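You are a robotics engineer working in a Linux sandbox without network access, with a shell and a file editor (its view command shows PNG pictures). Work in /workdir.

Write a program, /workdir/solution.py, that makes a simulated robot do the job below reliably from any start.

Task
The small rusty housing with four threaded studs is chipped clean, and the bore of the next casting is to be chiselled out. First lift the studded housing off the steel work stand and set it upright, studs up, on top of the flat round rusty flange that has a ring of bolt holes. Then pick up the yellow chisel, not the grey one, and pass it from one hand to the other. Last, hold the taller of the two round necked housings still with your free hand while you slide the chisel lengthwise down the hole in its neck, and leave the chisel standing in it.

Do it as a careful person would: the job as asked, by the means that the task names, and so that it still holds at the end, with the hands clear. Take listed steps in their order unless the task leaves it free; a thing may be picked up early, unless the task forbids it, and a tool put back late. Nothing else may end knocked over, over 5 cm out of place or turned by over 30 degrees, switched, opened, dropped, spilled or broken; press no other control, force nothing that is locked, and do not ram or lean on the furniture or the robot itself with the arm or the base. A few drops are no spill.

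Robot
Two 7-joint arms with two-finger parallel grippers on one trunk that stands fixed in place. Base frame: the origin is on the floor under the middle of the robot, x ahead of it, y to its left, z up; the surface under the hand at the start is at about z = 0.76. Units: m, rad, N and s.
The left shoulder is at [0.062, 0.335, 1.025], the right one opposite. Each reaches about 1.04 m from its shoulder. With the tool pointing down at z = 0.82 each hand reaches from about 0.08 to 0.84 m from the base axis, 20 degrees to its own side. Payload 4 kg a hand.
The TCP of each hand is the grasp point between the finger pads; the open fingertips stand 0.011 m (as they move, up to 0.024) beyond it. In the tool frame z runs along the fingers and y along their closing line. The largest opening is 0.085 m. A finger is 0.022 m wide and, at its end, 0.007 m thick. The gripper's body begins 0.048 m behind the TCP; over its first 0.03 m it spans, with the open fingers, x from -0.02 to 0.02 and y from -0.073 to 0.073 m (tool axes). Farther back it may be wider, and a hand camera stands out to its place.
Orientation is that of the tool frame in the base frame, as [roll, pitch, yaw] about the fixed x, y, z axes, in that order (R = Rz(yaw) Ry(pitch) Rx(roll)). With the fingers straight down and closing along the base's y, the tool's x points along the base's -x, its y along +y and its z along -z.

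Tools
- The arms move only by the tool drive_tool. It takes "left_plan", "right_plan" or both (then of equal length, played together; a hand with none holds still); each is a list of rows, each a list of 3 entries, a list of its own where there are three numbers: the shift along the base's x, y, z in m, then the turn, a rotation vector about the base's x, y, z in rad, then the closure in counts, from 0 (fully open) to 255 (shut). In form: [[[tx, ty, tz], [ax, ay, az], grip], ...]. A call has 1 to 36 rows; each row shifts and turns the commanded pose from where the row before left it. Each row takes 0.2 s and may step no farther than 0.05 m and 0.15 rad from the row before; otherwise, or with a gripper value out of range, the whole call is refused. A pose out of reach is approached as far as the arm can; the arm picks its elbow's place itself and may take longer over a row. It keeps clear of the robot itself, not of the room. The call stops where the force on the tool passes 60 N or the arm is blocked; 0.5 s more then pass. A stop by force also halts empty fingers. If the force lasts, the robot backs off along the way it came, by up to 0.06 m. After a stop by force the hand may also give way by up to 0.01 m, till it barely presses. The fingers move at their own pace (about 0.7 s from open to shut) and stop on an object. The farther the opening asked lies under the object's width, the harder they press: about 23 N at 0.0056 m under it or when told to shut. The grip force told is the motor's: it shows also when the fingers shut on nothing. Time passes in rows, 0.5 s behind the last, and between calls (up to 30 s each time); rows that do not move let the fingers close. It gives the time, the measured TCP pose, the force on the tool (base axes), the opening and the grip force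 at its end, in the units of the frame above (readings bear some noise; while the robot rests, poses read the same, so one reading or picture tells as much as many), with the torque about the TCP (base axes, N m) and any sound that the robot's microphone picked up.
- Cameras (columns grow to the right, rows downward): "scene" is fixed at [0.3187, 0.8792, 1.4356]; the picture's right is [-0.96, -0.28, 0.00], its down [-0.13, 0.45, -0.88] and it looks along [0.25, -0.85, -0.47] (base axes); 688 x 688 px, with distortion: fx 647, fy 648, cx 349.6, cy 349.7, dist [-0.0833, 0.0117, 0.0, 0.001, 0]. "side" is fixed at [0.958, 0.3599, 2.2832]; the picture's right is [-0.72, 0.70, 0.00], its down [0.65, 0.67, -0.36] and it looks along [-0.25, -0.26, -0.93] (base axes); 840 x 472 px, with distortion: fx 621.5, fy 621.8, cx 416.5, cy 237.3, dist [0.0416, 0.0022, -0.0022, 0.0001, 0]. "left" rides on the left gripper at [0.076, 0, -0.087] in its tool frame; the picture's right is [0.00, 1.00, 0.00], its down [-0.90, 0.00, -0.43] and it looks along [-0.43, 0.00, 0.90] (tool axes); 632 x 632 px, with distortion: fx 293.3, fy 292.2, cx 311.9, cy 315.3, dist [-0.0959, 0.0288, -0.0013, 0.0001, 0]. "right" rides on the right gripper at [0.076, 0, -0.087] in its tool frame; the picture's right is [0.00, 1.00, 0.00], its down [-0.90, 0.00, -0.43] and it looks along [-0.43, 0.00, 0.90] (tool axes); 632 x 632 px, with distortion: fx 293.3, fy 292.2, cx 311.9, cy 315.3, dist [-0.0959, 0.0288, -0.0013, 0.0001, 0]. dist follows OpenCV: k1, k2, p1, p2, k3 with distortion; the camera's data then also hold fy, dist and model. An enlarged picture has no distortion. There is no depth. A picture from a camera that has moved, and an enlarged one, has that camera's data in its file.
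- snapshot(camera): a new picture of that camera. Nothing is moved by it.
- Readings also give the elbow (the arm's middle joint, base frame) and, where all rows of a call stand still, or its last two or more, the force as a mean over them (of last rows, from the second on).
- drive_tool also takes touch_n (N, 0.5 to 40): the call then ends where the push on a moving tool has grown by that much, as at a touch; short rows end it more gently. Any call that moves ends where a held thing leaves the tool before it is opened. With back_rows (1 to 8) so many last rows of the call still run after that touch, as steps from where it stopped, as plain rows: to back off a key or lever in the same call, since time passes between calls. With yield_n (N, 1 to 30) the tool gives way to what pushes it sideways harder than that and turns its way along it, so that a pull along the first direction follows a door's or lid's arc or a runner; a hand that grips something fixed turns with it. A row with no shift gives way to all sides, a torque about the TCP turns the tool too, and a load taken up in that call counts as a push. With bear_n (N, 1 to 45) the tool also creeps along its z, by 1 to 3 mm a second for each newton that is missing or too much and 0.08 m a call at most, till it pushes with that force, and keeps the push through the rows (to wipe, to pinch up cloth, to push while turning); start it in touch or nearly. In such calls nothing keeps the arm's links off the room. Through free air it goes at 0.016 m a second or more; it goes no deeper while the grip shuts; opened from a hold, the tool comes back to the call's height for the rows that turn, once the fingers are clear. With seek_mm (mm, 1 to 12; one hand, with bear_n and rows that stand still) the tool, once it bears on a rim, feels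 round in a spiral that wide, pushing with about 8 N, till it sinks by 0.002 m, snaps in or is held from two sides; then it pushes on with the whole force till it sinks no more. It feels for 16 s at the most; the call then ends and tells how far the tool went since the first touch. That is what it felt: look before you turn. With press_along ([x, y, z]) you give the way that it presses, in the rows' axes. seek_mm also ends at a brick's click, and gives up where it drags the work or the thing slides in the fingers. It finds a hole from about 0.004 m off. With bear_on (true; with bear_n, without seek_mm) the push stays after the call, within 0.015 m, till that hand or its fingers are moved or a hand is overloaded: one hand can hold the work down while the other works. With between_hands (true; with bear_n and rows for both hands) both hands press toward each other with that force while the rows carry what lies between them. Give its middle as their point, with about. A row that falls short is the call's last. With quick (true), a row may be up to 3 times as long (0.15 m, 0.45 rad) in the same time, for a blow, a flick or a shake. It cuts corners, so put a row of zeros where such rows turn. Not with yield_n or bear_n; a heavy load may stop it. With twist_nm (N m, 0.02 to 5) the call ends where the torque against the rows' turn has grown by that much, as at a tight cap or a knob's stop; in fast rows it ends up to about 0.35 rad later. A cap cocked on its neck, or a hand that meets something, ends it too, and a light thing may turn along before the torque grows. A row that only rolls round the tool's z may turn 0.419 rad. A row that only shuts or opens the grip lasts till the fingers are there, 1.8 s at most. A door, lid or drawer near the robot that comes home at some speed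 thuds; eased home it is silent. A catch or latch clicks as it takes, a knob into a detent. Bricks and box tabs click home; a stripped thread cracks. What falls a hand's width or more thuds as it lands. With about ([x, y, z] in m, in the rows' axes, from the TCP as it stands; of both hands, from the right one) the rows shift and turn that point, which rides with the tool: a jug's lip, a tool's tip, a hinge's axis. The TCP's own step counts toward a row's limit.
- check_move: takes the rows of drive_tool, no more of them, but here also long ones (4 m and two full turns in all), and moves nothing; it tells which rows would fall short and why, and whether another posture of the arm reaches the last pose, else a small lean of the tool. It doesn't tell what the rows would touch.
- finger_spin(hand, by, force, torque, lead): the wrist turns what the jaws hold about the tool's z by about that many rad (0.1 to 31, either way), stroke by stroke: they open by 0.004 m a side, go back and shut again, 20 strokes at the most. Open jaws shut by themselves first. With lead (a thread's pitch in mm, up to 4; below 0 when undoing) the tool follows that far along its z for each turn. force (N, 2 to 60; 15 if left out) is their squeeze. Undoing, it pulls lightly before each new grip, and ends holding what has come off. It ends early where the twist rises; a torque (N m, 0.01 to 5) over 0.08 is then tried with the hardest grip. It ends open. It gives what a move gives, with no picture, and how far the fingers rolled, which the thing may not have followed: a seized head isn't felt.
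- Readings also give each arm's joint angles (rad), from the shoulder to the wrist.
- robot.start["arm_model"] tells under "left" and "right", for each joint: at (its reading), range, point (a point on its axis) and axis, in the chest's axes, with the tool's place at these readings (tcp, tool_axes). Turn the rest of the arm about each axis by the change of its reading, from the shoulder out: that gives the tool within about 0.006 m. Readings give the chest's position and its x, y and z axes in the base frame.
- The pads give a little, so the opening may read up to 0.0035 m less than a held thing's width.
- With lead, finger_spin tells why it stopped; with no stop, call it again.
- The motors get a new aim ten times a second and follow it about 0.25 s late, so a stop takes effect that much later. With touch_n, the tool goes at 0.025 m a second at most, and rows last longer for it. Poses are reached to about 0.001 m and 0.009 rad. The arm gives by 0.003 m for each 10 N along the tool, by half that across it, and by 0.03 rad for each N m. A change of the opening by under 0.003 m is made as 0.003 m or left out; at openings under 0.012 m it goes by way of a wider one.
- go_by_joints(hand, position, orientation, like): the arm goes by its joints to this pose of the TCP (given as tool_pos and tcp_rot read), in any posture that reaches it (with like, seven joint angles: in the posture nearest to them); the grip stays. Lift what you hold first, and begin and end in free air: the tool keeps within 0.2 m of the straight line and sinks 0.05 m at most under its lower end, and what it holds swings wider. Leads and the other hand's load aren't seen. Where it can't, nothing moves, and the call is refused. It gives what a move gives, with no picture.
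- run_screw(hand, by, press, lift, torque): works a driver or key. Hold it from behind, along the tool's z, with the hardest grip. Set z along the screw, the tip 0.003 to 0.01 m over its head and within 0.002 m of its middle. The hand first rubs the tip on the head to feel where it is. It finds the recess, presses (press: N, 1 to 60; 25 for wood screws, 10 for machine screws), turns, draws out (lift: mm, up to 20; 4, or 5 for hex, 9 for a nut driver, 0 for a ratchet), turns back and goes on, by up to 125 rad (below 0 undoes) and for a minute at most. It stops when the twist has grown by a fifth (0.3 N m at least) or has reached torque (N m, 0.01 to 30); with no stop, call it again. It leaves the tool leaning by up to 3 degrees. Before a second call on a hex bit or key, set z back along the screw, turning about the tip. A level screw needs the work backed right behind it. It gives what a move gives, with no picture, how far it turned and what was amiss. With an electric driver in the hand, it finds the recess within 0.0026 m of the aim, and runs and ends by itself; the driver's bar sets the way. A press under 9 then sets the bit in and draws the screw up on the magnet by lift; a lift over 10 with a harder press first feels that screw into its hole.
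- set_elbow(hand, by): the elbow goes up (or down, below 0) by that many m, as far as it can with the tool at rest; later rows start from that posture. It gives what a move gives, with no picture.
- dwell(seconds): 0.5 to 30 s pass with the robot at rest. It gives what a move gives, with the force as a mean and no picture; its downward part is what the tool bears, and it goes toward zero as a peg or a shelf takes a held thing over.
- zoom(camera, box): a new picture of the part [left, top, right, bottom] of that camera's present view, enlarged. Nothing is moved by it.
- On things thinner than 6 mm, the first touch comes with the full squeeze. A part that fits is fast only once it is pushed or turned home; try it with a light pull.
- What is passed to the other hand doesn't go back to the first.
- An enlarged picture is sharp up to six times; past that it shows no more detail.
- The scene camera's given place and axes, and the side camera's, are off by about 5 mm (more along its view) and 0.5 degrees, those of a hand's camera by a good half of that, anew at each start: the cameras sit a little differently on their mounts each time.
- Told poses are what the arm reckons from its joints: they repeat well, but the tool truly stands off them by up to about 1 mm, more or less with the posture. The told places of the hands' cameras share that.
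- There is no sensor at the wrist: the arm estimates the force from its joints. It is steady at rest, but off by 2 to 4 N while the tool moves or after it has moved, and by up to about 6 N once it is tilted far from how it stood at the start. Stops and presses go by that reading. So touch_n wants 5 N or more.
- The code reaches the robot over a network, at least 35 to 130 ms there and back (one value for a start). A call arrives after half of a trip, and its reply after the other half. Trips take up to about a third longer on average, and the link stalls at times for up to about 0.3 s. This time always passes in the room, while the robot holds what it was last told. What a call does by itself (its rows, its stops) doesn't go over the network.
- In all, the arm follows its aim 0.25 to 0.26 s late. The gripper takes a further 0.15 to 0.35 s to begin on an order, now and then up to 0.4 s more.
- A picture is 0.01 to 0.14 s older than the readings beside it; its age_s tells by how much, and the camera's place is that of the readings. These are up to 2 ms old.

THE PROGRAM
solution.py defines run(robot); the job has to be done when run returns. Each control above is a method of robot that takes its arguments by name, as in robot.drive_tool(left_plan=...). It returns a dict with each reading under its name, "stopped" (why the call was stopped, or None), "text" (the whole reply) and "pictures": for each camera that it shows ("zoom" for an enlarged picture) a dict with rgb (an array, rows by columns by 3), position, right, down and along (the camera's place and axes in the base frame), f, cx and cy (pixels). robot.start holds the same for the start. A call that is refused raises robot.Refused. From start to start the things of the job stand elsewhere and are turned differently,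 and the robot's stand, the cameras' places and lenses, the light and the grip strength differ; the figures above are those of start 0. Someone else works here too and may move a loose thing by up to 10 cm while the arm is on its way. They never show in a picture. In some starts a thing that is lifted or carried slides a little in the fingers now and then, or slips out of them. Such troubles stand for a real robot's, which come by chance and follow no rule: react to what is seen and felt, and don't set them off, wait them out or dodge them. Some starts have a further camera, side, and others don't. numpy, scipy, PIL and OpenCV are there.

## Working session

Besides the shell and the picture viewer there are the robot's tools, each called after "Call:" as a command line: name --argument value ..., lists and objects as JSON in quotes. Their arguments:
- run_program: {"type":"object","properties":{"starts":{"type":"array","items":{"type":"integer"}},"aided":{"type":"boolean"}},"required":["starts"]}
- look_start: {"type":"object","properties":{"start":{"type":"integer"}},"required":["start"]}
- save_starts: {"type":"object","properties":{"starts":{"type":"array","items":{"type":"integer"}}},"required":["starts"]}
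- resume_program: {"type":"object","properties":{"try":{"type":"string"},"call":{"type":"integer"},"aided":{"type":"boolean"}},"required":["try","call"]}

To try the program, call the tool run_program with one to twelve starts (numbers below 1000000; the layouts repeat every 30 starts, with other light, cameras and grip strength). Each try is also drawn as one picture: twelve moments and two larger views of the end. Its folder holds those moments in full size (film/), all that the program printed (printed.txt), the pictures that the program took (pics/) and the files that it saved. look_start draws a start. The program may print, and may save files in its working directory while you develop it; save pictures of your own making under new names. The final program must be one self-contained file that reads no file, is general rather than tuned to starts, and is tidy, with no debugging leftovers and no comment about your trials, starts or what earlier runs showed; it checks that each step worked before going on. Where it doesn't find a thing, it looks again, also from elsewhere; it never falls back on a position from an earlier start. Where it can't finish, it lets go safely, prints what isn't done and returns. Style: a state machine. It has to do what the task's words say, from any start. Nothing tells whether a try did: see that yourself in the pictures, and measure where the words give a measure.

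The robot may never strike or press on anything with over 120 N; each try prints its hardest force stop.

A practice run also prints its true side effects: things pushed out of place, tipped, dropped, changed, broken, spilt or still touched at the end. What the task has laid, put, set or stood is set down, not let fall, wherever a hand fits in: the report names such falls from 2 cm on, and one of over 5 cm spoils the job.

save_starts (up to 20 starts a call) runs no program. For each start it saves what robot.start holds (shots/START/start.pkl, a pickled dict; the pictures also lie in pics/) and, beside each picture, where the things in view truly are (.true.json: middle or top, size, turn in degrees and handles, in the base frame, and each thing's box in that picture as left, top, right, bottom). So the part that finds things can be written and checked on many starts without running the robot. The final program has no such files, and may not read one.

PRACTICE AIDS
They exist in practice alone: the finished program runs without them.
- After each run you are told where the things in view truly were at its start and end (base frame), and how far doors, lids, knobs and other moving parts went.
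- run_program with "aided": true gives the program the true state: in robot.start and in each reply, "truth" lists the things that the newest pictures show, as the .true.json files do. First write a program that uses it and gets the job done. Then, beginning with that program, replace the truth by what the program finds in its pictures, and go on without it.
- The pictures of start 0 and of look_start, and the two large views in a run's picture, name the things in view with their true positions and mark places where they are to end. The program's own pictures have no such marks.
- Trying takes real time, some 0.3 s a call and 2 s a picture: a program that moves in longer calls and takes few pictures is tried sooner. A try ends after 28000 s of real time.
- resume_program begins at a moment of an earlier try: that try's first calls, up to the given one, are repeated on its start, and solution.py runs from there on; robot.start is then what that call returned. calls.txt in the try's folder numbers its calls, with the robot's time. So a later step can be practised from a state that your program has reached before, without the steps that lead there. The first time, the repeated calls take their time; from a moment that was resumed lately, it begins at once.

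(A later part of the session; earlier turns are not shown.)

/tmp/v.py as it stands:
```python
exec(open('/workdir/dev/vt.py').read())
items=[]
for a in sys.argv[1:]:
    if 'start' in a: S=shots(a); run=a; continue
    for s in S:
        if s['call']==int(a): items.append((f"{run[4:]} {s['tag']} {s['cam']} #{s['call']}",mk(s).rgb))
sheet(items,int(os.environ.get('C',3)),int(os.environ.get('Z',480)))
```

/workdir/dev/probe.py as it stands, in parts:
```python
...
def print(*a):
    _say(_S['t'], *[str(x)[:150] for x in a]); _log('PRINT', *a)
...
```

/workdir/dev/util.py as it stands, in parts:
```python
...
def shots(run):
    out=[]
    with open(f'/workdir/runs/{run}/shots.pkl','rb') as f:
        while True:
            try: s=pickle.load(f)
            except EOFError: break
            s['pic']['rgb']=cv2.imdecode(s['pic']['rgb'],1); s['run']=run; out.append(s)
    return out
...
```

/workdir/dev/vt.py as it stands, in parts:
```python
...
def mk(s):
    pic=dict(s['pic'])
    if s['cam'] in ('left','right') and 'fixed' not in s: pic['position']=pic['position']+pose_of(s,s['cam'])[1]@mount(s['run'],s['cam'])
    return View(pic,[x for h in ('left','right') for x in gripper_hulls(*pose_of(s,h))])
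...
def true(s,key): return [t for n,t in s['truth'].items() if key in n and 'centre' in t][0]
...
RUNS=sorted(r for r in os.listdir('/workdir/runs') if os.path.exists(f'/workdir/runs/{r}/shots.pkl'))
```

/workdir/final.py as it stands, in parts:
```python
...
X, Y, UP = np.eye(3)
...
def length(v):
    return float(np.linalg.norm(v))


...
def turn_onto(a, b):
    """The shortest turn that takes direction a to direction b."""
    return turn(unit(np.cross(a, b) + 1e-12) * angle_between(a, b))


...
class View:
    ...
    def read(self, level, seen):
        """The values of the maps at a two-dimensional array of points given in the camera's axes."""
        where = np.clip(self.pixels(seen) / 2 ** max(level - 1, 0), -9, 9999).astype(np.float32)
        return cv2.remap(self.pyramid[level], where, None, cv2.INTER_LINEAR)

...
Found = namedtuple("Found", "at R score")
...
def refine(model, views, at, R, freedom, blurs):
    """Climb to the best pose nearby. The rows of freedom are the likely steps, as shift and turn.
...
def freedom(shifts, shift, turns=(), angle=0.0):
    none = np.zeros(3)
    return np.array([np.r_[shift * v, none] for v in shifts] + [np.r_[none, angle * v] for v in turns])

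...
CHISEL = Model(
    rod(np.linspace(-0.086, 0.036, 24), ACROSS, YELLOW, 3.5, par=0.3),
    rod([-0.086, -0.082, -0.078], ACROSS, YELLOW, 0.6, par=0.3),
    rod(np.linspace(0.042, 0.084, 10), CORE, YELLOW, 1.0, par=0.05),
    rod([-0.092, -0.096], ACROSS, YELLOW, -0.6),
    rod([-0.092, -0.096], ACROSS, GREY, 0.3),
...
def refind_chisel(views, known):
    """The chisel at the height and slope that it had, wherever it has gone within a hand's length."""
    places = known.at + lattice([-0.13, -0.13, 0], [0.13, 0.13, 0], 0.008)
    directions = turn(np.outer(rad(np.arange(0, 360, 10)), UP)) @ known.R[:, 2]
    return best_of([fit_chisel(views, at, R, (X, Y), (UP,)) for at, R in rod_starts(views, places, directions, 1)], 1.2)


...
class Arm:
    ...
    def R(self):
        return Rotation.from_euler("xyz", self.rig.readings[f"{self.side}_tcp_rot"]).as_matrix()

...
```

Call:
run_program --starts '[1,2,3,4,5,7,8,9]' --aided true

```text
start 1: the program ran to its end; ended at 291 s after 128 calls; force stops 0; side effects: none; picture: runs/020_start1/film.png
truly, at the start (base frame, m): studded suction housing middle [0.873, 0.053, 1.022], turned -87.0 degrees; adapter flange middle [0.693, -0.411, 0.775], turned -82.0 degrees; yellow cold chisel middle [0.465, -0.378, 0.771], turned -3.0 degrees; tall bearing housing middle [0.744, 0.363, 0.819], turned -65.0 degrees; tall housing bush top [0.744, 0.363, 0.76], turned -90.0 degrees
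truly, at the end (base frame, m): studded suction housing middle [0.696, -0.411, 0.827], turned -151.0 degrees; adapter flange middle [0.693, -0.411, 0.775], turned -82.0 degrees; yellow cold chisel middle [0.738, 0.368, 0.858], turned -46.0 degrees; tall bearing housing middle [0.742, 0.362, 0.819], turned -68.0 degrees; tall housing bush top [0.742, 0.362, 0.76], turned -93.0 degrees; short bearing housing middle [0.605, 0.411, 0.794], turned -43.0 degrees; steel work stand middle [0.87, 0.092, 0.892], turned -75.0 degrees; rust flake middle [0.551, 0.669, 0.762], turned 103.0 degrees; rust flake middle [1.013, 0.314, 0.762], turned 87.0 degrees
truly, parts that move: lattice gate turns from 32 (shut) to -35 (open) degrees: 0 at the start, 0 to 0 on the way, 0 at the end; slatted gate leaf turns from 0 (shut) to 170 (open) degrees: 0 at the start, 0 to 0 on the way, 0 at the end
INJECT hold_casting left [0.6099, 0.2291, 1.0867]
179.3 hold_casting: the chisel slipped out of the left hand
290.4 The job is done.
repeats {'grip_chisel': 3, 'raise_chisel': 2, 'hold_casting': 2}

start 2: the program ran to its end; ended at 740 s after 340 calls; force stops 0; side effects: none; picture: runs/020_start2/film.png
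truly, at the start (base frame, m): studded suction housing middle [0.872, 0.003, 1.022], turned -87.0 degrees; adapter flange middle [0.693, -0.461, 0.775], turned -82.0 degrees; yellow cold chisel middle [0.493, -0.44, 0.771], turned 176.0 degrees; tall bearing housing middle [0.744, 0.313, 0.819], turned -65.0 degrees; tall housing bush top [0.744, 0.313, 0.76], turned -90.0 degrees
truly, at the end (base frame, m): studded suction housing middle [0.697, -0.46, 0.827], turned -150.0 degrees; adapter flange middle [0.693, -0.461, 0.775], turned -82.0 degrees; yellow cold chisel middle [0.742, 0.313, 0.858], turned 134.0 degrees; tall bearing housing middle [0.742, 0.313, 0.819], turned -65.0 degrees; tall housing bush top [0.742, 0.313, 0.76], turned -90.0 degrees; lattice gate middle [0.476, -0.686, 1.183], turned to 0.0 degrees (shut 32.0, open -35.0); slatted gate leaf middle [0.364, -0.741, 1.186], turned to 0.0 degrees (shut 0.0, open 170.0); short bearing housing middle [0.606, 0.385, 0.794], turned -51.0 degrees; rust flake middle [0.551, 0.619, 0.762], turned 103.0 degrees; swarf crumb middle [0.615, -0.559, 0.762], turned 10.0 degrees; rusty wire offcut middle [0.611, -0.585, 0.761], turned -112.0 degrees; rusty wire offcut middle [0.651, -0.547, 0.761], turned 168.0 degrees
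truly, parts that move: lattice gate turns from 32 (shut) to -35 (open) degrees: 0 at the start, 0 to 0 on the way, 0 at the end; slatted gate leaf turns from 0 (shut) to 170 (open) degrees: 0 at the start, 0 to 0 on the way, 0 at the end
INJECT hold_casting left [0.6452, 0.3003, 1.0862]
176.6 hold_casting: the chisel slipped out of the left hand
740.0 Giving up: find_chisel does not succeed.
740.0 Not done: stand the chisel in the tall housing's bore.
repeats {'grip_chisel': 6, 'raise_chisel': 2, 'hold_casting': 2, 'find_chisel': 12}

start 3: the program ran to its end; ended at 399 s after 150 calls; force stops 0; side effects: none; picture: runs/020_start3/film.png
truly, at the start (base frame, m): studded suction housing middle [0.872, 0.003, 1.022], turned -87.0 degrees; adapter flange middle [0.693, -0.461, 0.775], turned -82.0 degrees; yellow cold chisel middle [0.48, -0.324, 0.771], turned -7.0 degrees; tall bearing housing middle [0.744, 0.313, 0.819], turned -65.0 degrees; tall housing bush top [0.744, 0.313, 0.76], turned -90.0 degrees
truly, at the end (base frame, m): studded suction housing middle [0.7, -0.458, 0.827], turned -175.0 degrees; adapter flange middle [0.693, -0.461, 0.775], turned -82.0 degrees; yellow cold chisel middle [0.748, 0.307, 0.858], turned 133.0 degrees; tall bearing housing middle [0.742, 0.312, 0.819], turned -68.0 degrees; tall housing bush top [0.742, 0.312, 0.76], turned -93.0 degrees; short bearing housing middle [0.605, 0.361, 0.794], turned -43.0 degrees; scale flake middle [0.848, 0.138, 0.967], turned 20.0 degrees; steel work stand middle [0.87, 0.042, 0.892], turned -75.0 degrees; rust flake middle [1.013, 0.264, 0.762], turned 87.0 degrees
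truly, parts that move: lattice gate turns from 32 (shut) to -35 (open) degrees: 0 at the start, 0 to 0 on the way, 0 at the end; slatted gate leaf turns from 0 (shut) to 170 (open) degrees: 0 at the start, 0 to 0 on the way, 0 at the end
INJECT hold_casting left [0.6846, 0.3827, 1.0835]
233.9 hold_casting: the chisel slipped out of the left hand
398.6 The job is done.
repeats {'grip_chisel': 4, 'find_chisel': 3, 'raise_chisel': 2, 'hold_casting': 2}

start 4: the program ran to its end; ended at 345 s after 153 calls; force stops 0; side effects: none; picture: runs/020_start4/film.png
truly, at the start (base frame, m): studded suction housing middle [0.872, 0.003, 1.022], turned -87.0 degrees; adapter flange middle [0.693, -0.461, 0.775], turned -82.0 degrees; yellow cold chisel middle [0.564, -0.242, 0.771], turned 172.0 degrees; tall bearing housing middle [0.744, 0.313, 0.819], turned -65.0 degrees; tall housing bush top [0.744, 0.313, 0.76], turned -90.0 degrees
truly, at the end (base frame, m): studded suction housing middle [0.693, -0.461, 0.827], turned -130.0 degrees; adapter flange middle [0.693, -0.461, 0.775], turned -82.0 degrees; yellow cold chisel middle [0.736, 0.314, 0.857], turned -2.0 degrees; tall bearing housing middle [0.743, 0.312, 0.819], turned -65.0 degrees; short bearing housing middle [0.604, 0.36, 0.794], turned -43.0 degrees; scale flake middle [0.848, 0.138, 0.967], turned 20.0 degrees; steel work stand middle [0.87, 0.042, 0.892], turned -75.0 degrees; rust flake middle [0.551, 0.619, 0.762], turned 103.0 degrees; rust flake middle [1.013, 0.264, 0.762], turned 87.0 degrees
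truly, parts that move: lattice gate turns from 32 (shut) to -35 (open) degrees: 0 at the start, 0 to 0 on the way, 0 at the end; slatted gate leaf turns from 0 (shut) to 170 (open) degrees: 0 at the start, 0 to 0 on the way, 0 at the end
INJECT insert_chisel left [0.7088, 0.3534, 1.0839]
225.0 insert_chisel: the chisel slipped out of the left hand
344.3 The job is done.
repeats {'grip_chisel': 3, 'find_chisel': 2, 'raise_chisel': 2, 'hold_casting': 2, 'insert_chisel': 2, 'recover': 2}

start 5: the program ran to its end; ended at 253 s after 127 calls; force stops 0; side effects: none; picture: runs/020_start5/film.png
truly, at the start (base frame, m): studded suction housing middle [0.873, 0.053, 1.022], turned -87.0 degrees; adapter flange middle [0.693, -0.411, 0.775], turned -82.0 degrees; yellow cold chisel middle [0.512, -0.052, 0.771], turned 168.0 degrees; tall bearing housing middle [0.744, 0.363, 0.819], turned -65.0 degrees; tall housing bush top [0.744, 0.363, 0.76], turned -90.0 degrees
truly, at the end (base frame, m): studded suction housing middle [0.694, -0.412, 0.827], turned -150.0 degrees; adapter flange middle [0.693, -0.411, 0.775], turned -82.0 degrees; yellow cold chisel middle [0.736, 0.356, 0.858], turned 42.0 degrees; tall bearing housing middle [0.74, 0.362, 0.819], turned -67.0 degrees; tall housing bush top [0.74, 0.362, 0.76], turned -92.0 degrees; scale flake middle [0.806, 0.182, 0.967], turned -70.0 degrees; short bearing housing middle [0.605, 0.411, 0.794], turned -43.0 degrees; scale flake middle [0.848, 0.188, 0.967], turned 20.0 degrees; steel work stand middle [0.87, 0.092, 0.892], turned -75.0 degrees; rust flake middle [0.551, 0.669, 0.762], turned 103.0 degrees; rust flake middle [1.013, 0.314, 0.762], turned 87.0 degrees
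truly, parts that move: lattice gate turns from 32 (shut) to -35 (open) degrees: 0 at the start, 0 to 0 on the way, 0 at the end; slatted gate leaf turns from 0 (shut) to 170 (open) degrees: 0 at the start, 0 to 0 on the way, 0 at the end
INJECT insert_chisel left [0.742, 0.3651, 1.087]
192.3 insert_chisel: the chisel slipped out of the left hand
253.0 The job is done.
repeats {'hold_casting': 2, 'insert_chisel': 3}

start 7: the program ran to its end; ended at 254 s after 127 calls; force stops 0; side effects: none; picture: runs/020_start7/film.png
truly, at the start (base frame, m): studded suction housing middle [0.873, 0.103, 1.022], turned -87.0 degrees; adapter flange middle [0.693, -0.361, 0.775], turned -82.0 degrees; yellow cold chisel middle [0.425, -0.169, 0.771], turned -116.0 degrees; tall bearing housing middle [0.744, 0.413, 0.819], turned -65.0 degrees; tall housing bush top [0.744, 0.413, 0.76], turned -90.0 degrees
truly, at the end (base frame, m): studded suction housing middle [0.695, -0.363, 0.827], turned -170.0 degrees; adapter flange middle [0.693, -0.361, 0.775], turned -82.0 degrees; yellow cold chisel middle [0.745, 0.411, 0.858], turned -126.0 degrees; tall bearing housing middle [0.741, 0.411, 0.819], turned -69.0 degrees; tall housing bush top [0.741, 0.411, 0.76], turned -94.0 degrees; scale flake middle [0.806, 0.232, 0.967], turned -70.0 degrees; short bearing housing middle [0.605, 0.461, 0.794], turned -43.0 degrees; scale flake middle [0.848, 0.238, 0.967], turned 20.0 degrees; steel work stand middle [0.87, 0.142, 0.892], turned -75.0 degrees; rust flake middle [0.551, 0.719, 0.762], turned 103.0 degrees; rust flake middle [1.013, 0.364, 0.762], turned 87.0 degrees
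truly, parts that move: lattice gate turns from 32 (shut) to -35 (open) degrees: 0 at the start, 0 to 0 on the way, 0 at the end; slatted gate leaf turns from 0 (shut) to 170 (open) degrees: 0 at the start, 0 to 0 on the way, 0 at the end
INJECT insert_chisel left [0.7414, 0.4169, 1.0468]
194.6 insert_chisel: the chisel slipped out of the left hand
254.2 The job is done.
repeats {'hold_casting': 2, 'insert_chisel': 3}

start 8: the program ran to its end; ended at 273 s after 132 calls; force stops 0; side effects: none; picture: runs/020_start8/film.png
truly, at the start (base frame, m): studded suction housing middle [0.873, 0.053, 1.022], turned -87.0 degrees; adapter flange middle [0.693, -0.411, 0.775], turned -82.0 degrees; yellow cold chisel middle [0.493, -0.124, 0.771], turned 1.0 degrees; tall bearing housing middle [0.744, 0.363, 0.819], turned -65.0 degrees; tall housing bush top [0.744, 0.363, 0.76], turned -90.0 degrees
truly, at the end (base frame, m): studded suction housing middle [0.694, -0.411, 0.827], turned -135.0 degrees; adapter flange middle [0.693, -0.411, 0.775], turned -82.0 degrees; yellow cold chisel middle [0.736, 0.357, 0.858], turned 43.0 degrees; tall bearing housing middle [0.74, 0.363, 0.819], turned -67.0 degrees; tall housing bush top [0.74, 0.363, 0.76], turned -92.0 degrees; scale flake middle [0.806, 0.182, 0.967], turned -70.0 degrees; short bearing housing middle [0.605, 0.411, 0.794], turned -43.0 degrees; scale flake middle [0.848, 0.188, 0.967], turned 20.0 degrees; steel work stand middle [0.87, 0.092, 0.892], turned -75.0 degrees; rust flake middle [0.551, 0.669, 0.762], turned 103.0 degrees; rust flake middle [1.013, 0.314, 0.762], turned 87.0 degrees
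truly, parts that move: lattice gate turns from 32 (shut) to -35 (open) degrees: 0 at the start, 0 to 0 on the way, 0 at the end; slatted gate leaf turns from 0 (shut) to 170 (open) degrees: 0 at the start, 0 to 0 on the way, 0 at the end
INJECT insert_chisel left [0.7441, 0.3638, 0.992]
210.0 insert_chisel: the chisel slipped out of the left hand
273.1 The job is done.
repeats {'hold_casting': 2, 'insert_chisel': 3}

start 9: the program ran to its end; ended at 262 s after 116 calls; force stops 0; side effects: none; picture: runs/020_start9/film.png
truly, at the start (base frame, m): studded suction housing middle [0.922, 0.003, 1.022], turned -87.0 degrees; adapter flange middle [0.743, -0.461, 0.775], turned -82.0 degrees; yellow cold chisel middle [0.635, -0.084, 0.771], turned 104.0 degrees; tall bearing housing middle [0.794, 0.313, 0.819], turned -65.0 degrees; tall housing bush top [0.794, 0.313, 0.76], turned -90.0 degrees
truly, at the end (base frame, m): studded suction housing middle [0.747, -0.46, 0.827], turned -151.0 degrees; adapter flange middle [0.743, -0.461, 0.775], turned -82.0 degrees; yellow cold chisel middle [0.788, 0.308, 0.858], turned 42.0 degrees; tall bearing housing middle [0.793, 0.313, 0.819], turned -65.0 degrees; tall housing bush top [0.793, 0.313, 0.76], turned -90.0 degrees; scale flake middle [0.856, 0.132, 0.967], turned -70.0 degrees; short bearing housing middle [0.655, 0.361, 0.794], turned -43.0 degrees; scale flake middle [0.898, 0.138, 0.967], turned 20.0 degrees; steel work stand middle [0.92, 0.042, 0.892], turned -75.0 degrees; rust flake middle [0.601, 0.619, 0.762], turned 103.0 degrees; rust flake middle [1.063, 0.264, 0.762], turned 87.0 degrees
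truly, parts that move: lattice gate turns from 32 (shut) to -35 (open) degrees: 0 at the start, 0 to 0 on the way, 0 at the end; slatted gate leaf turns from 0 (shut) to 170 (open) degrees: 0 at the start, 0 to 0 on the way, 0 at the end
INJECT raise_chisel right [0.5354, 0.0459, 0.9424]
158.7 raise_chisel: the chisel slipped out of the right hand
261.5 The job is done.
repeats {'grip_chisel': 2, 'raise_chisel': 2}
```

```bash
cd /workdir && ./lg 020_start2 'INJECT' 175 | grep -v '^#.*go_by\|drive\[1\]' | cut -c1-200
```

```text
INJECT
#71 176.6 drive[12] left [0.644,0.3,1.086] F[0.6,-1.0,-0.7] w0.0  
PRINT hold_casting: the chisel slipped out of the left hand
== recover
#73 179.7 drive[5] left [0.585,0.364,1.136] F[0.5,-0.4,-1.7] w0.0248  
#75 182.5 drive[4] right [0.555,0.006,0.948] F[-4.2,0.4,2.2] w0.0852  
#76 183.9 drive[4] right [0.555,0.006,1.101] F[-2.0,0.5,0.3] w0.0852  
== find_chisel
   find_flat_chisel -> [0.763 0.138 0.771] z[ 0.74 -0.68 -0.  ] s2.39 | true [0.73,0.169,0.771] y137.0 t136 
   find_propped_chisel -> [0.734 0.166 0.775] z[-0.72  0.69 -0.02] s2.35 | true [0.73,0.169,0.771] y137.0 t136 
   find_loose_chisel -> [0.763 0.138 0.771] z[ 0.74 -0.68 -0.  ] s2.39 | true [0.73,0.169,0.771] y137.0 t136 
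   find_flat_chisel -> [0.736 0.163 0.771] z[-0.74  0.67 -0.  ] s2.80 | true [0.73,0.169,0.771] y137.0 t136 
   find_propped_chisel -> None | true [0.73,0.169,0.771] y137.0 t136 
   find_loose_chisel -> [0.736 0.163 0.771] z[-0.74  0.67 -0.  ] s2.80 | true [0.73,0.169,0.771] y137.0 t136 
== grip_chisel
#89 237.1 drive[6] left [0.673,0.22,0.865] F[-1.4,-0.6,-0.4] w0.0439  
   refind_chisel -> [0.771 0.13  0.771] z[ 0.73 -0.68 -0.  ] s3.42 | true [0.73,0.169,0.771] y137.0 t136 
== grip_chisel
#91 240.3 drive[6] left [0.674,0.22,1.1] F[0.0,-0.2,-0.1] w0.0439  
#94 244.6 drive[6] left [0.677,0.22,0.866] F[-0.8,0.4,-1.5] w0.0439  
   refind_chisel -> [0.771 0.13  0.771] z[ 0.73 -0.69 -0.  ] s3.42 | true [0.73,0.169,0.771] y137.0 t136 
#96 246.3 drive[3] left [0.694,0.201,0.822] F[0.8,-0.2,0.4] w0.0439  
#97 248.6 drive[8] touch left [0.71,0.189,0.788] F[-0.3,0.5,-0.4] w0.0439  
   refind_chisel -> [0.778 0.124 0.771] z[ 0.74 -0.68  0.  ] s3.17 | true [0.73,0.169,0.771] y137.0 t136 
   chisel_still_there -> True | true [0.73,0.169,0.771] y137.0 t136 
#100 253.3 drive[11] left [0.592,0.295,0.799] F[-1.1,-4.5,-2.7] w0.0216  
#101 254.5 dwell right [0.437,-0.368,1.168] F[-0.7,-0.5,1.0] w0.0852  
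#102 256.1 drive[5] left [0.581,0.309,0.864] F[0.0,0.4,-5.3] w0.0216  
#103 257.3 dwell right [0.437,-0.368,1.168] F[-0.6,-0.7,0.8] w0.0852  
#104 258.2 drive[2] left [0.581,0.309,0.92] F[-1.3,0.0,-6.0] w0.0216  
== raise_chisel
#105 260.6 drive[8] left [0.502,0.088,0.92] F[-0.8,-0.4,-5.4] w0.0216  
#109 273.3 drive[12] left [0.518,0.073,1.033] F[0.2,-0.4,-5.9] w0.0216  
== hold_casting
#110 274.6 drive[3] left [0.517,0.073,1.106] F[1.0,-0.2,-5.0] w0.0216  
#111 277.7 drive[12] left [0.671,0.392,1.105] F[0.0,0.0,-5.2] w0.0216  
#114 285.9 drive[5] right [0.641,0.259,1.01] F[-0.7,-0.4,1.9] w0.0852  
   find_mouths -> [0.745 0.314 0.878] z[0. 0. 1.] s2.70 | true [0.744,0.313,0.819] y-65.0 t0 
   sight_chisel -> True held [(([0.69 ,0.373,1.021]),([ 0.09,-0.09,-0.99]),'in tool',([-0.059,-0.   , 0.066]),([-0.79,-0.  , 0.61]))] | true [0.685,0.378,1.076] y132.0 t86
#116 288.4 drive[7] right [0.703,0.275,0.906] F[-1.7,-0.6,2.4] w0.0852  
#117 289.6 drive[3] right [0.708,0.28,0.858] F[-0.6,-2.0,1.9] w0.0852  
   find_mouths -> [0.744 0.314 0.878] z[0. 0. 1.] s2.60 | true [0.744,0.313,0.819] y-65.0 t0 
#119 292.4 drive[10] touch right [0.741,0.311,0.857] F[-1.6,-1.0,2.7] w0.0852  
== insert_chisel
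   find_mouths -> [0.744 0.313 0.878] z[0. 0. 1.] s2.29 | true [0.743,0.313,0.819] y-65.0 t0 
#122 296.2 drive[5] left [0.733,0.325,1.109] F[0.4,0.7,-4.4] w0.0216  
#123 298.4 drive[5] touch left [0.732,0.324,1.069] F[0.0,0.8,-4.9] w0.0216  
   chisel_beside_mouth -> False held [(([0.743,0.312,0.982]),([-0., 0.,-1.]),'in tool',([-0.059,-0.   , 0.066]),([-0.79,-0.  , 0.61]))] | true [0.743,0.312,1.037] y-23.0 t90
#125 303.6 drive[22] touch left [0.733,0.324,0.961] F[0.4,0.0,-4.5] w0.0216  
   chisel_beside_mouth -> False held [(([0.744,0.312,0.874]),([-0., 0.,-1.]),'in tool',([-0.059,-0.   , 0.066]),([-0.79,-0.  , 0.61]))] | true [0.744,0.312,0.929] y-24.0 t90
== let_go
#127 308.5 drive[21] touch left [0.733,0.324,0.921] F[0.2,-0.1,-4.0] w0.0216  
#128 312.6 drive[21] touch left [0.732,0.324,0.895] F[0.5,-0.8,-1.5] w0.0216  TOUCH17
#129 313.9 drive[21] touch left [0.732,0.324,0.895] F[-0.6,-0.5,-1.2] w0.0216  TOUCH4
#131 318.1 drive[7] left [0.666,0.392,0.968] F[0.1,1.1,-0.6] w0.0504  
#132 319.3 dwell right [0.74,0.31,0.857] F[-6.1,-1.9,3.8] w0.0636  
#134 321.7 drive[3] right [0.704,0.275,0.858] F[-0.7,-0.9,2.2] w0.0852  
#135 323.4 drive[5] right [0.656,0.231,0.987] F[-0.4,0.5,1.3] w0.0852  
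== check_chisel
   chisel_stands_in_bore -> False held [] | true [0.742,0.313,0.858] y134.0 t90
== find_chisel
#139 326.4 drive[3] right [0.657,0.231,1.1] F[-0.3,-0.7,1.4] w0.0852  
#141 332.8 drive[4] left [0.667,0.392,1.101] F[0.3,0.6,-0.5] w0.0852  
   find_flat_chisel -> None | true [0.742,0.313,0.858] y134.0 t90 
   find_propped_chisel -> None | true [0.742,0.313,0.858] y134.0 t90 
   find_loose_chisel -> None | true [0.742,0.313,0.858] y134.0 t90 
   find_flat_chisel -> None | true [0.742,0.313,0.858] y134.0 t90 
   find_propped_chisel -> [0.742 0.312 0.873] z[-0.37 -0.05  0.93] s2.65 | true [0.742,0.313,0.858] y134.0 t90 
   find_loose_chisel -> [0.742 0.312 0.873] z[-0.37 -0.05  0.93] s2.65 | true [0.742,0.313,0.858] y134.0 t90 
== find_chisel
   find_flat_chisel -> None | true [0.742,0.313,0.858] y134.0 t90 
   find_propped_chisel -> None | true [0.742,0.313,0.858] y134.0 t90 
   find_loose_chisel -> None | true [0.742,0.313,0.858] y134.0 t90 
   find_flat_chisel -> None | true [0.742,0.313,0.858] y134.0 t90 
   find_propped_chisel -> [0.749 0.319 0.857] z[ 0.29  0.31 -0.91] s2.91 | true [0.742,0.313,0.858] y134.0 t90 
   find_loose_chisel -> [0.749 0.319 0.857] z[ 0.29  0.31 -0.91] s2.91 | true [0.742,0.313,0.858] y134.0 t90 
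== find_chisel
   find_flat_chisel -> None | true [0.742,0.313,0.858] y134.0 t90 
   find_propped_chisel -> None | true [0.742,0.313,0.858] y134.0 t90 
   find_loose_chisel -> None | true [0.742,0.313,0.858] y134.0 t90 
   find_flat_chisel -> None | true [0.742,0.313,0.858] y134.0 t90 
   find_propped_chisel -> [0.746 0.314 0.862] z[ 0.33  0.18 -0.93] s2.97 | true [0.742,0.313,0.858] y134.0 t90 
   find_loose_chisel -> [0.746 0.314 0.862] z[ 0.33  0.18 -0.93] s2.97 | true [0.742,0.313,0.858] y134.0 t90 
== find_chisel
   find_flat_chisel -> None | true [0.742,0.313,0.858] y134.0 t90 
   find_propped_chisel -> [0.752 0.315 0.846] z[ 0.45  0.06 -0.89] s1.59 | true [0.742,0.313,0.858] y134.0 t90 
   find_loose_chisel -> [0.752 0.315 0.846] z[ 0.45  0.06 -0.89] s1.59 | true [0.742,0.313,0.858] y134.0 t90 
   find_flat_chisel -> None | true [0.742,0.313,0.858] y134.0 t90 
   find_propped_chisel -> [0.747 0.318 0.849] z[ 0.18  0.32 -0.93] s2.31 | true [0.742,0.313,0.858] y134.0 t90 
   find_loose_chisel -> [0.747 0.318 0.849] z[ 0.18  0.32 -0.93] s2.31 | true [0.742,0.313,0.858] y134.0 t90 
== grip_chisel
#207 478.8 drive[3] left [0.702,0.308,1.012] F[-0.3,-1.3,-0.4] w0.0439  
   refind_chisel -> [0.745 0.32  0.849] z[ 0.11  0.35 -0.93] s2.70 | true [0.742,0.313,0.858] y134.0 t90 
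== grip_chisel
#209 480.3 drive[3] left [0.652,0.306,1.1] F[-0.4,0.8,-0.4] w0.0439  
#212 483.8 drive[3] left [0.705,0.326,1.005] F[-0.5,0.2,0.9] w0.0439  
   refind_chisel -> [0.753 0.307 0.849] z[ 0.37 -0.05 -0.93] s1.29 | true [0.742,0.313,0.858] y134.0 t90 
== grip_chisel
== find_chisel
#214 485.3 drive[3] left [0.656,0.317,1.1] F[0.7,-0.6,-0.6] w0.0439  
   find_flat_chisel -> None | true [0.742,0.313,0.858] y134.0 t90 
   find_propped_chisel -> None | true [0.742,0.313,0.858] y134.0 t90 
   find_loose_chisel -> None | true [0.742,0.313,0.858] y134.0 t90 
   find_flat_chisel -> None | true [0.742,0.313,0.858] y134.0 t90 
```

```bash
cd /workdir && ./lg 020_start7 'INJECT' 50| cut -c1-200
```

```text
INJECT
#82 194.6 drive[6] touch left [0.741,0.417,1.047] F[2.6,0.6,-0.2] w0.0  
PRINT insert_chisel: the chisel slipped out of the left hand
== recover
== retake_chisel
#83 196.4 drive[1] left [0.741,0.417,1.047] F[2.6,0.4,-0.1] w0.0852  
#84 197.9 drive[4] left [0.695,0.458,1.08] F[1.1,0.3,-2.0] w0.0852  
#85 200.4 drive[6] left [0.681,0.473,0.974] F[0.6,-1.3,-0.2] w0.0852  
   chisel_stands_in_bore -> True held [] | true [0.741,0.42,0.858] y-126.0 t85
#90 202.5 drive[1] left [0.681,0.473,0.974] F[0.6,-1.3,-0.2] w0.0504  
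#91 203.6 drive[2] left [0.711,0.456,0.943] F[2.2,1.1,1.7] w0.0504  
#92 206.6 drive[11] touch left [0.744,0.424,0.922] F[1.9,1.7,0.6] w0.0504  
#93 207.9 drive[1] left [0.744,0.424,0.922] F[0.5,-1.1,1.0] w0.0228  
== insert_chisel
   find_mouths ->  | true [0.742,0.412,0.819] y-68.0 t0 
#95 210.4 drive[9] left [0.745,0.414,1.085] F[4.2,-1.6,-4.4] w0.0224  
#96 212.6 drive[5] touch left [0.743,0.413,1.045] F[2.6,-0.7,-5.4] w0.0224  
   chisel_beside_mouth -> True held [(([0.743,0.414,0.981]),([ 0., 0.,-1.]),'in tool',([-0.056, 0.   , 0.032]),([-0.86,-0.  , 0.5 ]))] | true [0.74,0.417,0.981] y140.0 t90
#98 213.9 drive[3] left [0.745,0.413,1.086] F[2.3,0.1,-8.1] w0.0224  
#99 215.1 drive[1] right [0.74,0.41,0.857] F[0.2,-0.9,-0.3] w0.0852  
#100 217.0 drive[3] right [0.706,0.374,0.857] F[1.0,0.1,0.5] w0.0852  
#101 218.7 drive[5] right [0.662,0.327,0.987] F[0.9,0.2,0.7] w0.0852  
== hold_casting
#102 219.5 drive[1] left [0.744,0.412,1.086] F[2.6,0.4,-7.1] w0.0224  
#103 220.8 drive[4] left [0.677,0.474,1.086] F[1.0,1.2,-3.8] w0.0224  
#104 221.6 drive[1] right [0.662,0.327,0.987] F[0.7,0.2,0.5] w0.0852  
#105 222.4 drive[1] right [0.648,0.351,1.009] F[0.8,-0.5,0.4] w0.0852  
   find_mouths -> [0.742 0.414 0.878] z[0. 0. 1.] s2.68 | true [0.742,0.412,0.819] y-69.0 t0 
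   sight_chisel -> True held [(([0.673,0.478,1.022]),([-0.06, 0.05,-1.  ]),'in tool',([-0.058, 0.   , 0.027]),([-0.9 , 0.  , 0.43]))] | true [0.674,0.477,1.021] y141.0 t90
#107 224.6 drive[6] right [0.702,0.374,0.909] F[-0.5,-0.1,-0.6] w0.0852  
#108 225.7 drive[3] right [0.708,0.377,0.856] F[0.2,-0.1,-0.5] w0.0852  
   find_mouths -> [0.742 0.413 0.878] z[0. 0. 1.] s2.53 | true [0.742,0.412,0.819] y-69.0 t0 
#110 229.3 drive[10] touch right [0.739,0.409,0.859] F[0.2,-0.8,-0.3] w0.0852  
#111 230.9 drive[1] right [0.739,0.409,0.859] F[-0.8,-2.3,1.2] w0.0632  
== insert_chisel
   find_mouths -> [0.742 0.412 0.878] z[0. 0. 1.] s2.19 | true [0.742,0.412,0.819] y-69.0 t0 
#113 232.8 drive[5] left [0.743,0.412,1.085] F[0.1,-0.6,-4.7] w0.0224  
#114 235.0 drive[5] touch left [0.743,0.411,1.045] F[3.6,-0.6,-2.4] w0.0224  
   chisel_beside_mouth -> False held [(([0.742,0.412,0.981]),([-0., 0.,-1.]),'in tool',([-0.058, 0.   , 0.027]),([-0.9 , 0.  , 0.43]))] | true [0.743,0.412,0.98] y-57.0 t90
#116 240.1 drive[22] touch left [0.744,0.411,0.937] F[2.1,0.3,-1.8] w0.0224  
   chisel_beside_mouth -> False held [(([0.743,0.412,0.873]),([ 0., 0.,-1.]),'in tool',([-0.058, 0.   , 0.027]),([-0.9 , 0.  , 0.43]))] | true [0.744,0.411,0.873] y-43.0 t90
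== let_go
#118 243.2 drive[21] touch left [0.744,0.411,0.923] F[2.3,0.1,-1.7] w0.022  TOUCH12
#119 244.5 drive[21] touch left [0.743,0.411,0.923] F[1.3,-1.0,-2.7] w0.022  TOUCH3
#120 245.9 drive[1] left [0.743,0.411,0.923] F[2.5,-1.1,-0.3] w0.0508  
#121 248.0 drive[7] left [0.662,0.484,0.974] F[0.8,-0.1,-0.7] w0.0508  
#122 249.4 drive[1] right [0.739,0.409,0.858] F[0.6,-1.2,-0.4] w0.0852  
#123 251.3 drive[3] right [0.705,0.372,0.858] F[0.2,1.1,0.2] w0.0852  
#124 253.0 drive[5] right [0.662,0.324,0.987] F[0.2,0.3,-0.4] w0.0852  
== check_chisel
```

```bash
cd /workdir && grep 'snapshot\|zoom' runs/020_start2/log.txt | sed -n 16,32p | tr '\n' ' '; python3 /tmp/v.py 020_start2 79 81 83 85 90 98 115 120 121
```

```text
#60 156.5 snapshot right #80 200.4 snapshot left #82 205.3 snapshot left #84 214.3 zoom left #86 217.8 zoom left #90 237.1 snapshot left #95 244.6 snapshot left #98 248.6 snapshot left #115 285.9 snapshot right #118 289.6 snapshot right #121 294.3 snapshot right #124 298.4 snapshot right #126 303.6 snapshot right #137 324.8 snapshot left #138 324.8 snapshot right #144 339.7 snapshot left #146 344.8 snapshot left 
```

```bash
cd /workdir && python3 /tmp/v.py 020_start2 80 82 84 86 90 98 115 137 138
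```

```text
(no output)
```

View /workdir/view/a.png

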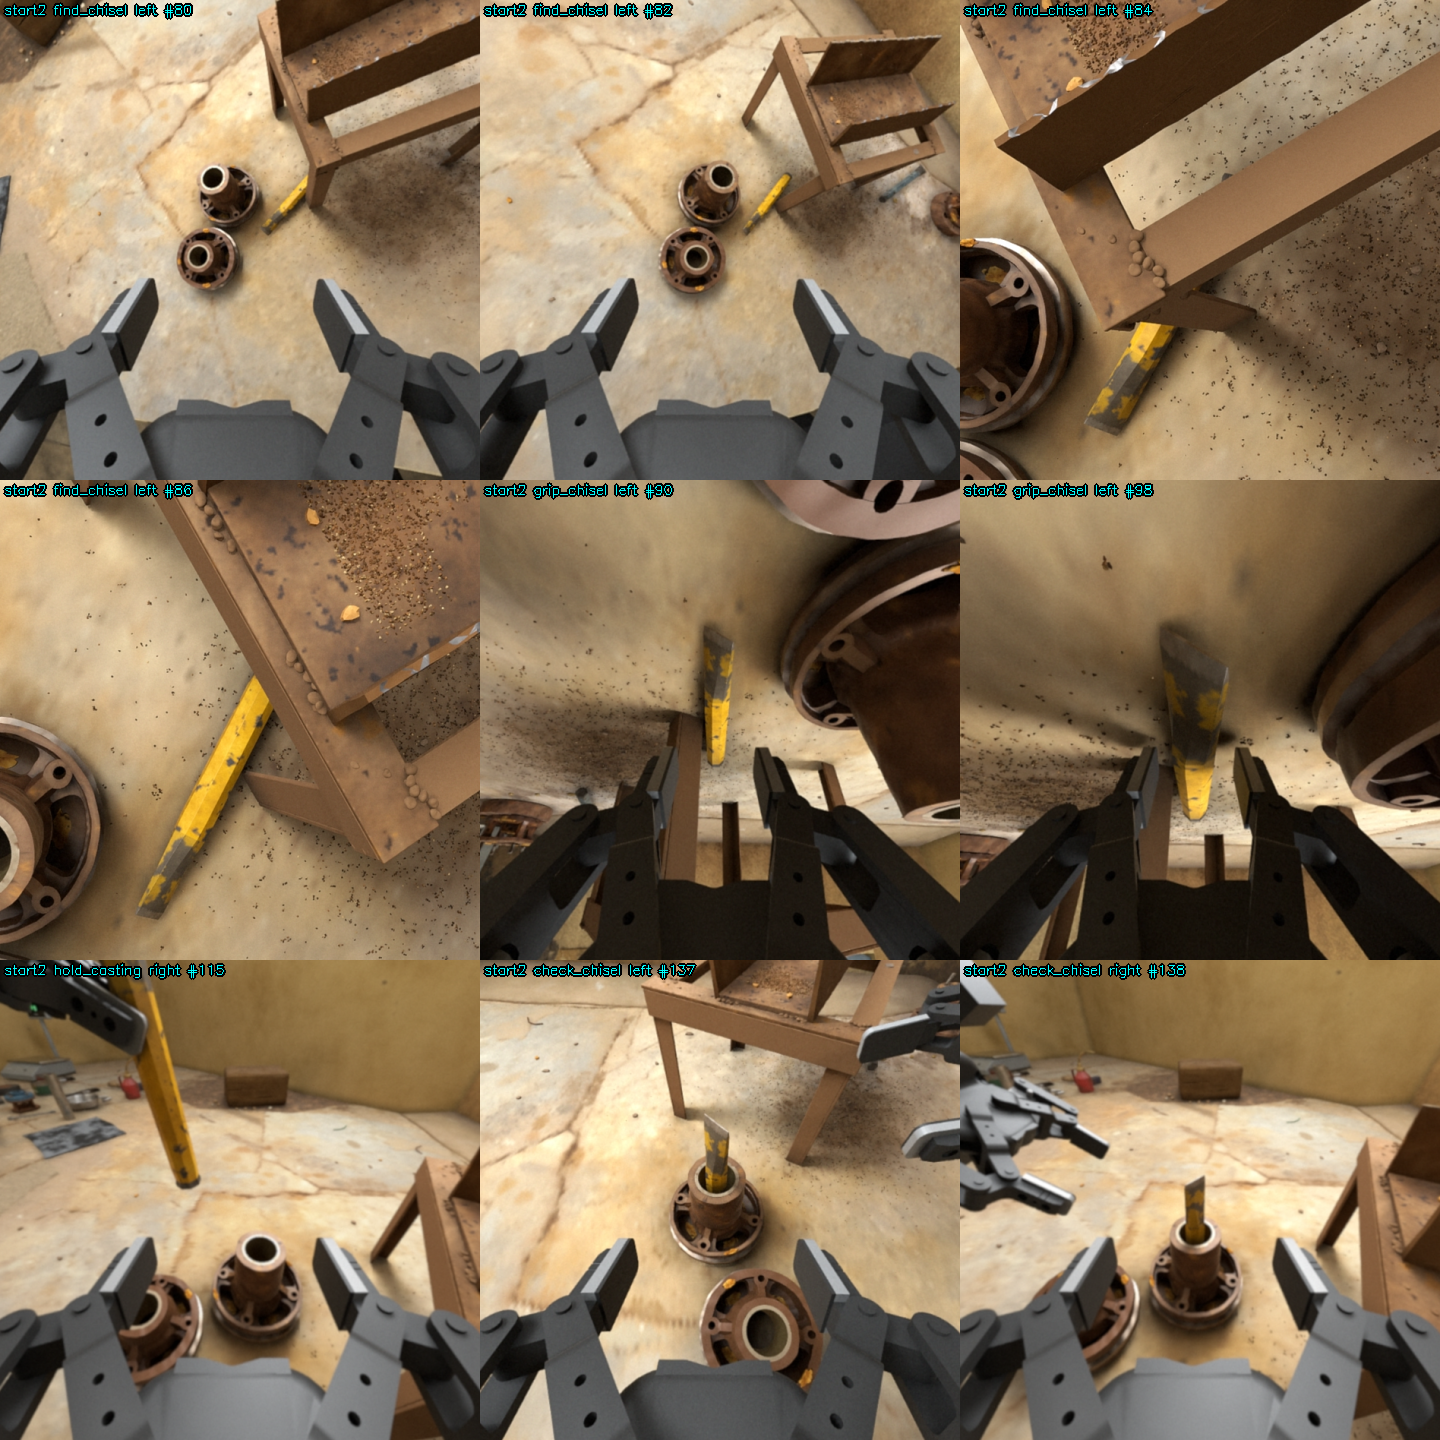

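```bash
cd /workdir && cat > /tmp/m.py <<'E'
exec(open('/workdir/dev/vt.py').read())
import re
rng=np.random.default_rng(0)
for run in [r for r in RUNS if r[:3] in('020','015')]:
    S=[s for s in shots(run) if s['tag']=='grip_chisel']
    log=open(f'/workdir/runs/{run}/log.txt').read().split('\n')
    for s in S:
        t=true(s,'yellow'); c=np.array(t['centre'])
        if c[2]>0.775: continue
        h=s['read'][s['cam']+'_tool_pos'][2]
        V=[mk(s)]
        # direction from the last multi-view estimate before this picture
        i=[k for k,l in enumerate(log) if l.startswith(f"#{s['call']} ")][0]
        prev=[l for l in log[:i] if re.search(r'find_(loose|flat)_chisel -> \[',l)][-1]
        z=np.array([float(x) for x in re.search(r' z\[([^\]]*)\]',prev).group(1).split()])
        p=np.array([float(x) for x in re.search(r'-> \[([^\]]*)\]',prev).group(1).split()])
        known=Found(p,turn_onto(UP,z),0)
        loc=lambda k: refine(CHISEL,V,k.at,k.R,freedom((X,Y),0.002,(UP,),0.02),(0.002,0.001))
        g=refind_chisel(V,known); n=loc(known)
        if not g: print(run,s['call'],'none',round(n.score,2)); continue
        sh=[loc(g._replace(at=g.at+d*g.R[:,2])) for d in (-0.06,-0.035,0.035,0.06)]
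        print(run[4:],s['call'],f"h{h:.2f} prior_err {length(p-c)*1e3:.0f} | local {n.score:.2f} err {length(n.at-c)*1e3:.0f} | global {g.score:.2f} err {length(g.at-c)*1e3:.0f} flip {int(g.R[:,2]@z<0)} | ratio {n.score/g.score:.2f} | slid",[(round(x.score/g.score,2),int(length(x.at-g.at)*1e3)) for x in sh],flush=True)
E
python3 /tmp/m.py
```

```text
start0 47 h0.88 prior_err 2 | local 3.92 err 2 | global 3.92 err 2 flip 0 | ratio 1.00 | slid [(0.57, 30), (0.94, 1), (0.5, 32), (0.75, 1)]
start0 50 h0.79 prior_err 2 | local 3.80 err 3 | global 3.80 err 3 flip 0 | ratio 1.00 | slid [(0.59, 39), (1.0, 0), (0.85, 4), (0.19, 57)]
start15 48 h0.88 prior_err 8 | local 3.97 err 2 | global 3.97 err 2 flip 0 | ratio 1.00 | slid [(0.94, 1), (0.8, 2), (0.98, 0), (0.94, 1)]
start15 51 h0.79 prior_err 8 | local 3.78 err 3 | global 3.78 err 3 flip 0 | ratio 1.00 | slid [(0.64, 26), (0.97, 0), (0.98, 0), (0.18, 58)]
start15 68 h0.88 prior_err 7 | local 4.16 err 3 | global 4.16 err 3 flip 0 | ratio 1.00 | slid [(0.53, 27), (0.98, 0), (0.58, 32), (0.24, 58)]
start15 71 h0.79 prior_err 7 | local 3.99 err 4 | global 3.99 err 4 flip 0 | ratio 1.00 | slid [(0.53, 31), (0.91, 0), (0.56, 29), (0.25, 59)]
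start17 47 h0.88 prior_err 4 | local 3.70 err 3 | global 3.70 err 4 flip 0 | ratio 1.00 | slid [(0.52, 44), (0.96, 0), (0.81, 3), (0.28, 42)]
start17 50 h0.79 prior_err 4 | local 2.83 err 4 | global 2.83 err 4 flip 0 | ratio 1.00 | slid [(0.52, 48), (0.99, 0), (0.91, 2), (0.14, 54)]
start18 47 h0.88 prior_err 1 | local 3.82 err 3 | global 3.82 err 3 flip 0 | ratio 1.00 | slid [(0.57, 32), (0.94, 1), (0.49, 32), (0.99, 0)]
start18 50 h0.79 prior_err 1 | local 3.62 err 3 | global 3.62 err 3 flip 0 | ratio 1.00 | slid [(0.51, 44), (0.98, 1), (0.98, 0), (0.14, 57)]
start22 48 h0.88 prior_err 5 | local 3.40 err 5 | global 3.40 err 5 flip 0 | ratio 1.00 | slid [(0.59, 24), (0.98, 0), (0.65, 14), (0.18, 49)]
start22 51 h0.79 prior_err 60 | local 2.22 err 30 | global 2.39 err 28 flip 0 | ratio 0.93 | slid [(0.86, 57), (0.93, 31), (0.82, 6), (0.97, 1)]
start22 63 h0.88 prior_err 3 | local 3.42 err 4 | global 3.42 err 4 flip 0 | ratio 1.00 | slid [(0.61, 27), (0.98, 1), (0.94, 3), (0.19, 52)]
start22 66 h0.79 prior_err 3 | local 2.53 err 4 | global 2.53 err 4 flip 0 | ratio 1.00 | slid [(0.46, 44), (0.99, 0), (0.87, 3), (0.09, 61)]
start27 48 h0.88 prior_err 3 | local 3.96 err 1 | global 3.96 err 1 flip 0 | ratio 1.00 | slid [(0.61, 18), (0.99, 1), (0.47, 31), (0.88, 3)]
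start27 51 h0.79 prior_err 80 | local -0.29 err 204 | global 2.43 err 3 flip 0 | ratio -0.12 | slid [(0.85, 29), (0.86, 34), (0.95, 2), (0.23, 52)]
start27 63 h0.88 prior_err 3 | local 3.85 err 1 | global 3.85 err 1 flip 0 | ratio 1.00 | slid [(0.55, 44), (0.99, 1), (0.48, 32), (0.34, 22)]
start27 66 h0.79 prior_err 3 | local 3.69 err 3 | global 3.68 err 3 flip 0 | ratio 1.00 | slid [(0.61, 44), (0.99, 0), (0.98, 1), (0.31, 55)]
start1 48 h0.88 prior_err 3 | local 3.95 err 1 | global 3.95 err 1 flip 0 | ratio 1.00 | slid [(0.95, 1), (0.87, 2), (0.96, 1), (0.95, 1)]
start1 51 h0.79 prior_err 3 | local 3.54 err 3 | global 3.54 err 3 flip 0 | ratio 1.00 | slid [(0.67, 28), (0.68, 34), (0.99, 0), (0.15, 57)]
start1 87 h0.87 prior_err 44 | local 3.42 err 48 | global 3.64 err 15 flip 1 | ratio 0.94 | slid [(0.44, 59), (0.73, 29), (0.91, 1), (0.56, 11)]
start1 92 h0.88 prior_err 44 | local 1.39 err 35 | global 1.78 err 3 flip 1 | ratio 0.78 | slid [(0.64, 35), (0.65, 34), (0.85, 3), (-0.14, 47)]
020_start1 95 none 0.59
start2 47 h0.88 prior_err 7 | local 3.97 err 4 | global 3.97 err 4 flip 0 | ratio 1.00 | slid [(0.44, 45), (0.98, 1), (0.5, 25), (0.95, 1)]
start2 50 h0.79 prior_err 7 | local 3.88 err 3 | global 3.88 err 3 flip 0 | ratio 1.00 | slid [(0.59, 43), (0.98, 1), (0.72, 7), (0.18, 58)]
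start2 90 h0.87 prior_err 8 | local 3.36 err 22 | global 3.42 err 57 flip 1 | ratio 0.98 | slid [(0.83, 48), (0.99, 0), (1.0, 0), (0.9, 3)]
start2 95 h0.87 prior_err 8 | local 3.41 err 22 | global 3.42 err 57 flip 1 | ratio 1.00 | slid [(0.83, 48), (0.98, 0), (0.99, 0), (0.93, 2)]
start2 98 h0.79 prior_err 8 | local 2.55 err 47 | global 3.17 err 66 flip 1 | ratio 0.81 | slid [(0.49, 56), (0.99, 0), (0.93, 3), (0.91, 4)]
start3 48 h0.88 prior_err 2 | local 3.70 err 2 | global 3.70 err 2 flip 0 | ratio 1.00 | slid [(0.97, 0), (0.9, 1), (0.7, 10), (1.0, 0)]
start3 62 h0.88 prior_err 4 | local 3.70 err 2 | global 3.70 err 2 flip 0 | ratio 1.00 | slid [(0.99, 0), (0.91, 1), (0.95, 1), (0.9, 2)]
start3 65 h0.79 prior_err 4 | local 3.40 err 4 | global 3.40 err 4 flip 0 | ratio 1.00 | slid [(0.6, 33), (0.61, 32), (0.98, 0), (0.11, 58)]
start4 47 h0.88 prior_err 7 | local 3.90 err 2 | global 3.90 err 3 flip 0 | ratio 1.00 | slid [(0.85, 1), (0.95, 1), (0.5, 24), (0.86, 1)]
start4 50 h0.79 prior_err 71 | local -0.75 err 104 | global 2.61 err 3 flip 0 | ratio -0.29 | slid [(0.66, 60), (0.66, 54), (0.42, 34), (-0.02, 59)]
start4 62 h0.88 prior_err 4 | local 3.89 err 3 | global 3.90 err 3 flip 0 | ratio 1.00 | slid [(0.57, 28), (0.95, 1), (0.5, 32), (0.86, 1)]
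start4 65 h0.79 prior_err 4 | local 3.82 err 3 | global 3.82 err 3 flip 0 | ratio 1.00 | slid [(0.58, 39), (0.98, 0), (0.99, 0), (0.18, 57)]
start4 117 h0.88 prior_err 6 | local 3.91 err 3 | global 3.91 err 3 flip 0 | ratio 1.00 | slid [(0.67, 33), (0.93, 2), (0.99, 0), (0.94, 1)]
start4 120 h0.79 prior_err 6 | local 3.34 err 7 | global 3.34 err 7 flip 0 | ratio 1.00 | slid [(0.79, 20), (0.79, 20), (1.0, 0), (0.67, 13)]
start5 47 h0.88 prior_err 2 | local 3.87 err 2 | global 3.87 err 2 flip 0 | ratio 1.00 | slid [(0.54, 29), (0.96, 1), (0.51, 32), (0.89, 1)]
start5 50 h0.79 prior_err 2 | local 3.84 err 3 | global 3.84 err 3 flip 0 | ratio 1.00 | slid [(0.54, 40), (0.93, 2), (0.69, 10), (0.19, 57)]
start7 47 h0.88 prior_err 3 | local 4.06 err 2 | global 4.06 err 2 flip 0 | ratio 1.00 | slid [(0.47, 45), (0.94, 0), (0.48, 32), (0.98, 1)]
start7 50 h0.79 prior_err 3 | local 3.79 err 3 | global 3.79 err 3 flip 0 | ratio 1.00 | slid [(0.6, 40), (1.0, 0), (0.97, 1), (0.49, 9)]
start8 47 h0.88 prior_err 4 | local 3.79 err 2 | global 3.79 err 2 flip 0 | ratio 1.00 | slid [(0.97, 1), (0.75, 5), (1.0, 0), (0.97, 1)]
start8 50 h0.79 prior_err 4 | local 3.60 err 3 | global 3.60 err 3 flip 0 | ratio 1.00 | slid [(0.55, 32), (0.65, 26), (1.0, 0), (0.12, 57)]
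start9 47 h0.88 prior_err 4 | local 3.86 err 4 | global 3.86 err 4 flip 0 | ratio 1.00 | slid [(0.47, 44), (0.89, 2), (0.72, 12), (0.75, 14)]
start9 50 h0.79 prior_err 4 | local 3.78 err 5 | global 3.78 err 5 flip 0 | ratio 1.00 | slid [(0.63, 43), (0.7, 27), (0.98, 0), (0.18, 58)]
start9 71 h0.88 prior_err 9 | local 3.68 err 6 | global 3.68 err 6 flip 0 | ratio 1.00 | slid [(0.28, 60), (0.64, 24), (0.57, 32), (0.79, 2)]
start9 74 h0.79 prior_err 9 | local 3.48 err 6 | global 3.48 err 6 flip 0 | ratio 1.00 | slid [(0.72, 11), (0.96, 0), (0.97, 0), (0.25, 57)]
```

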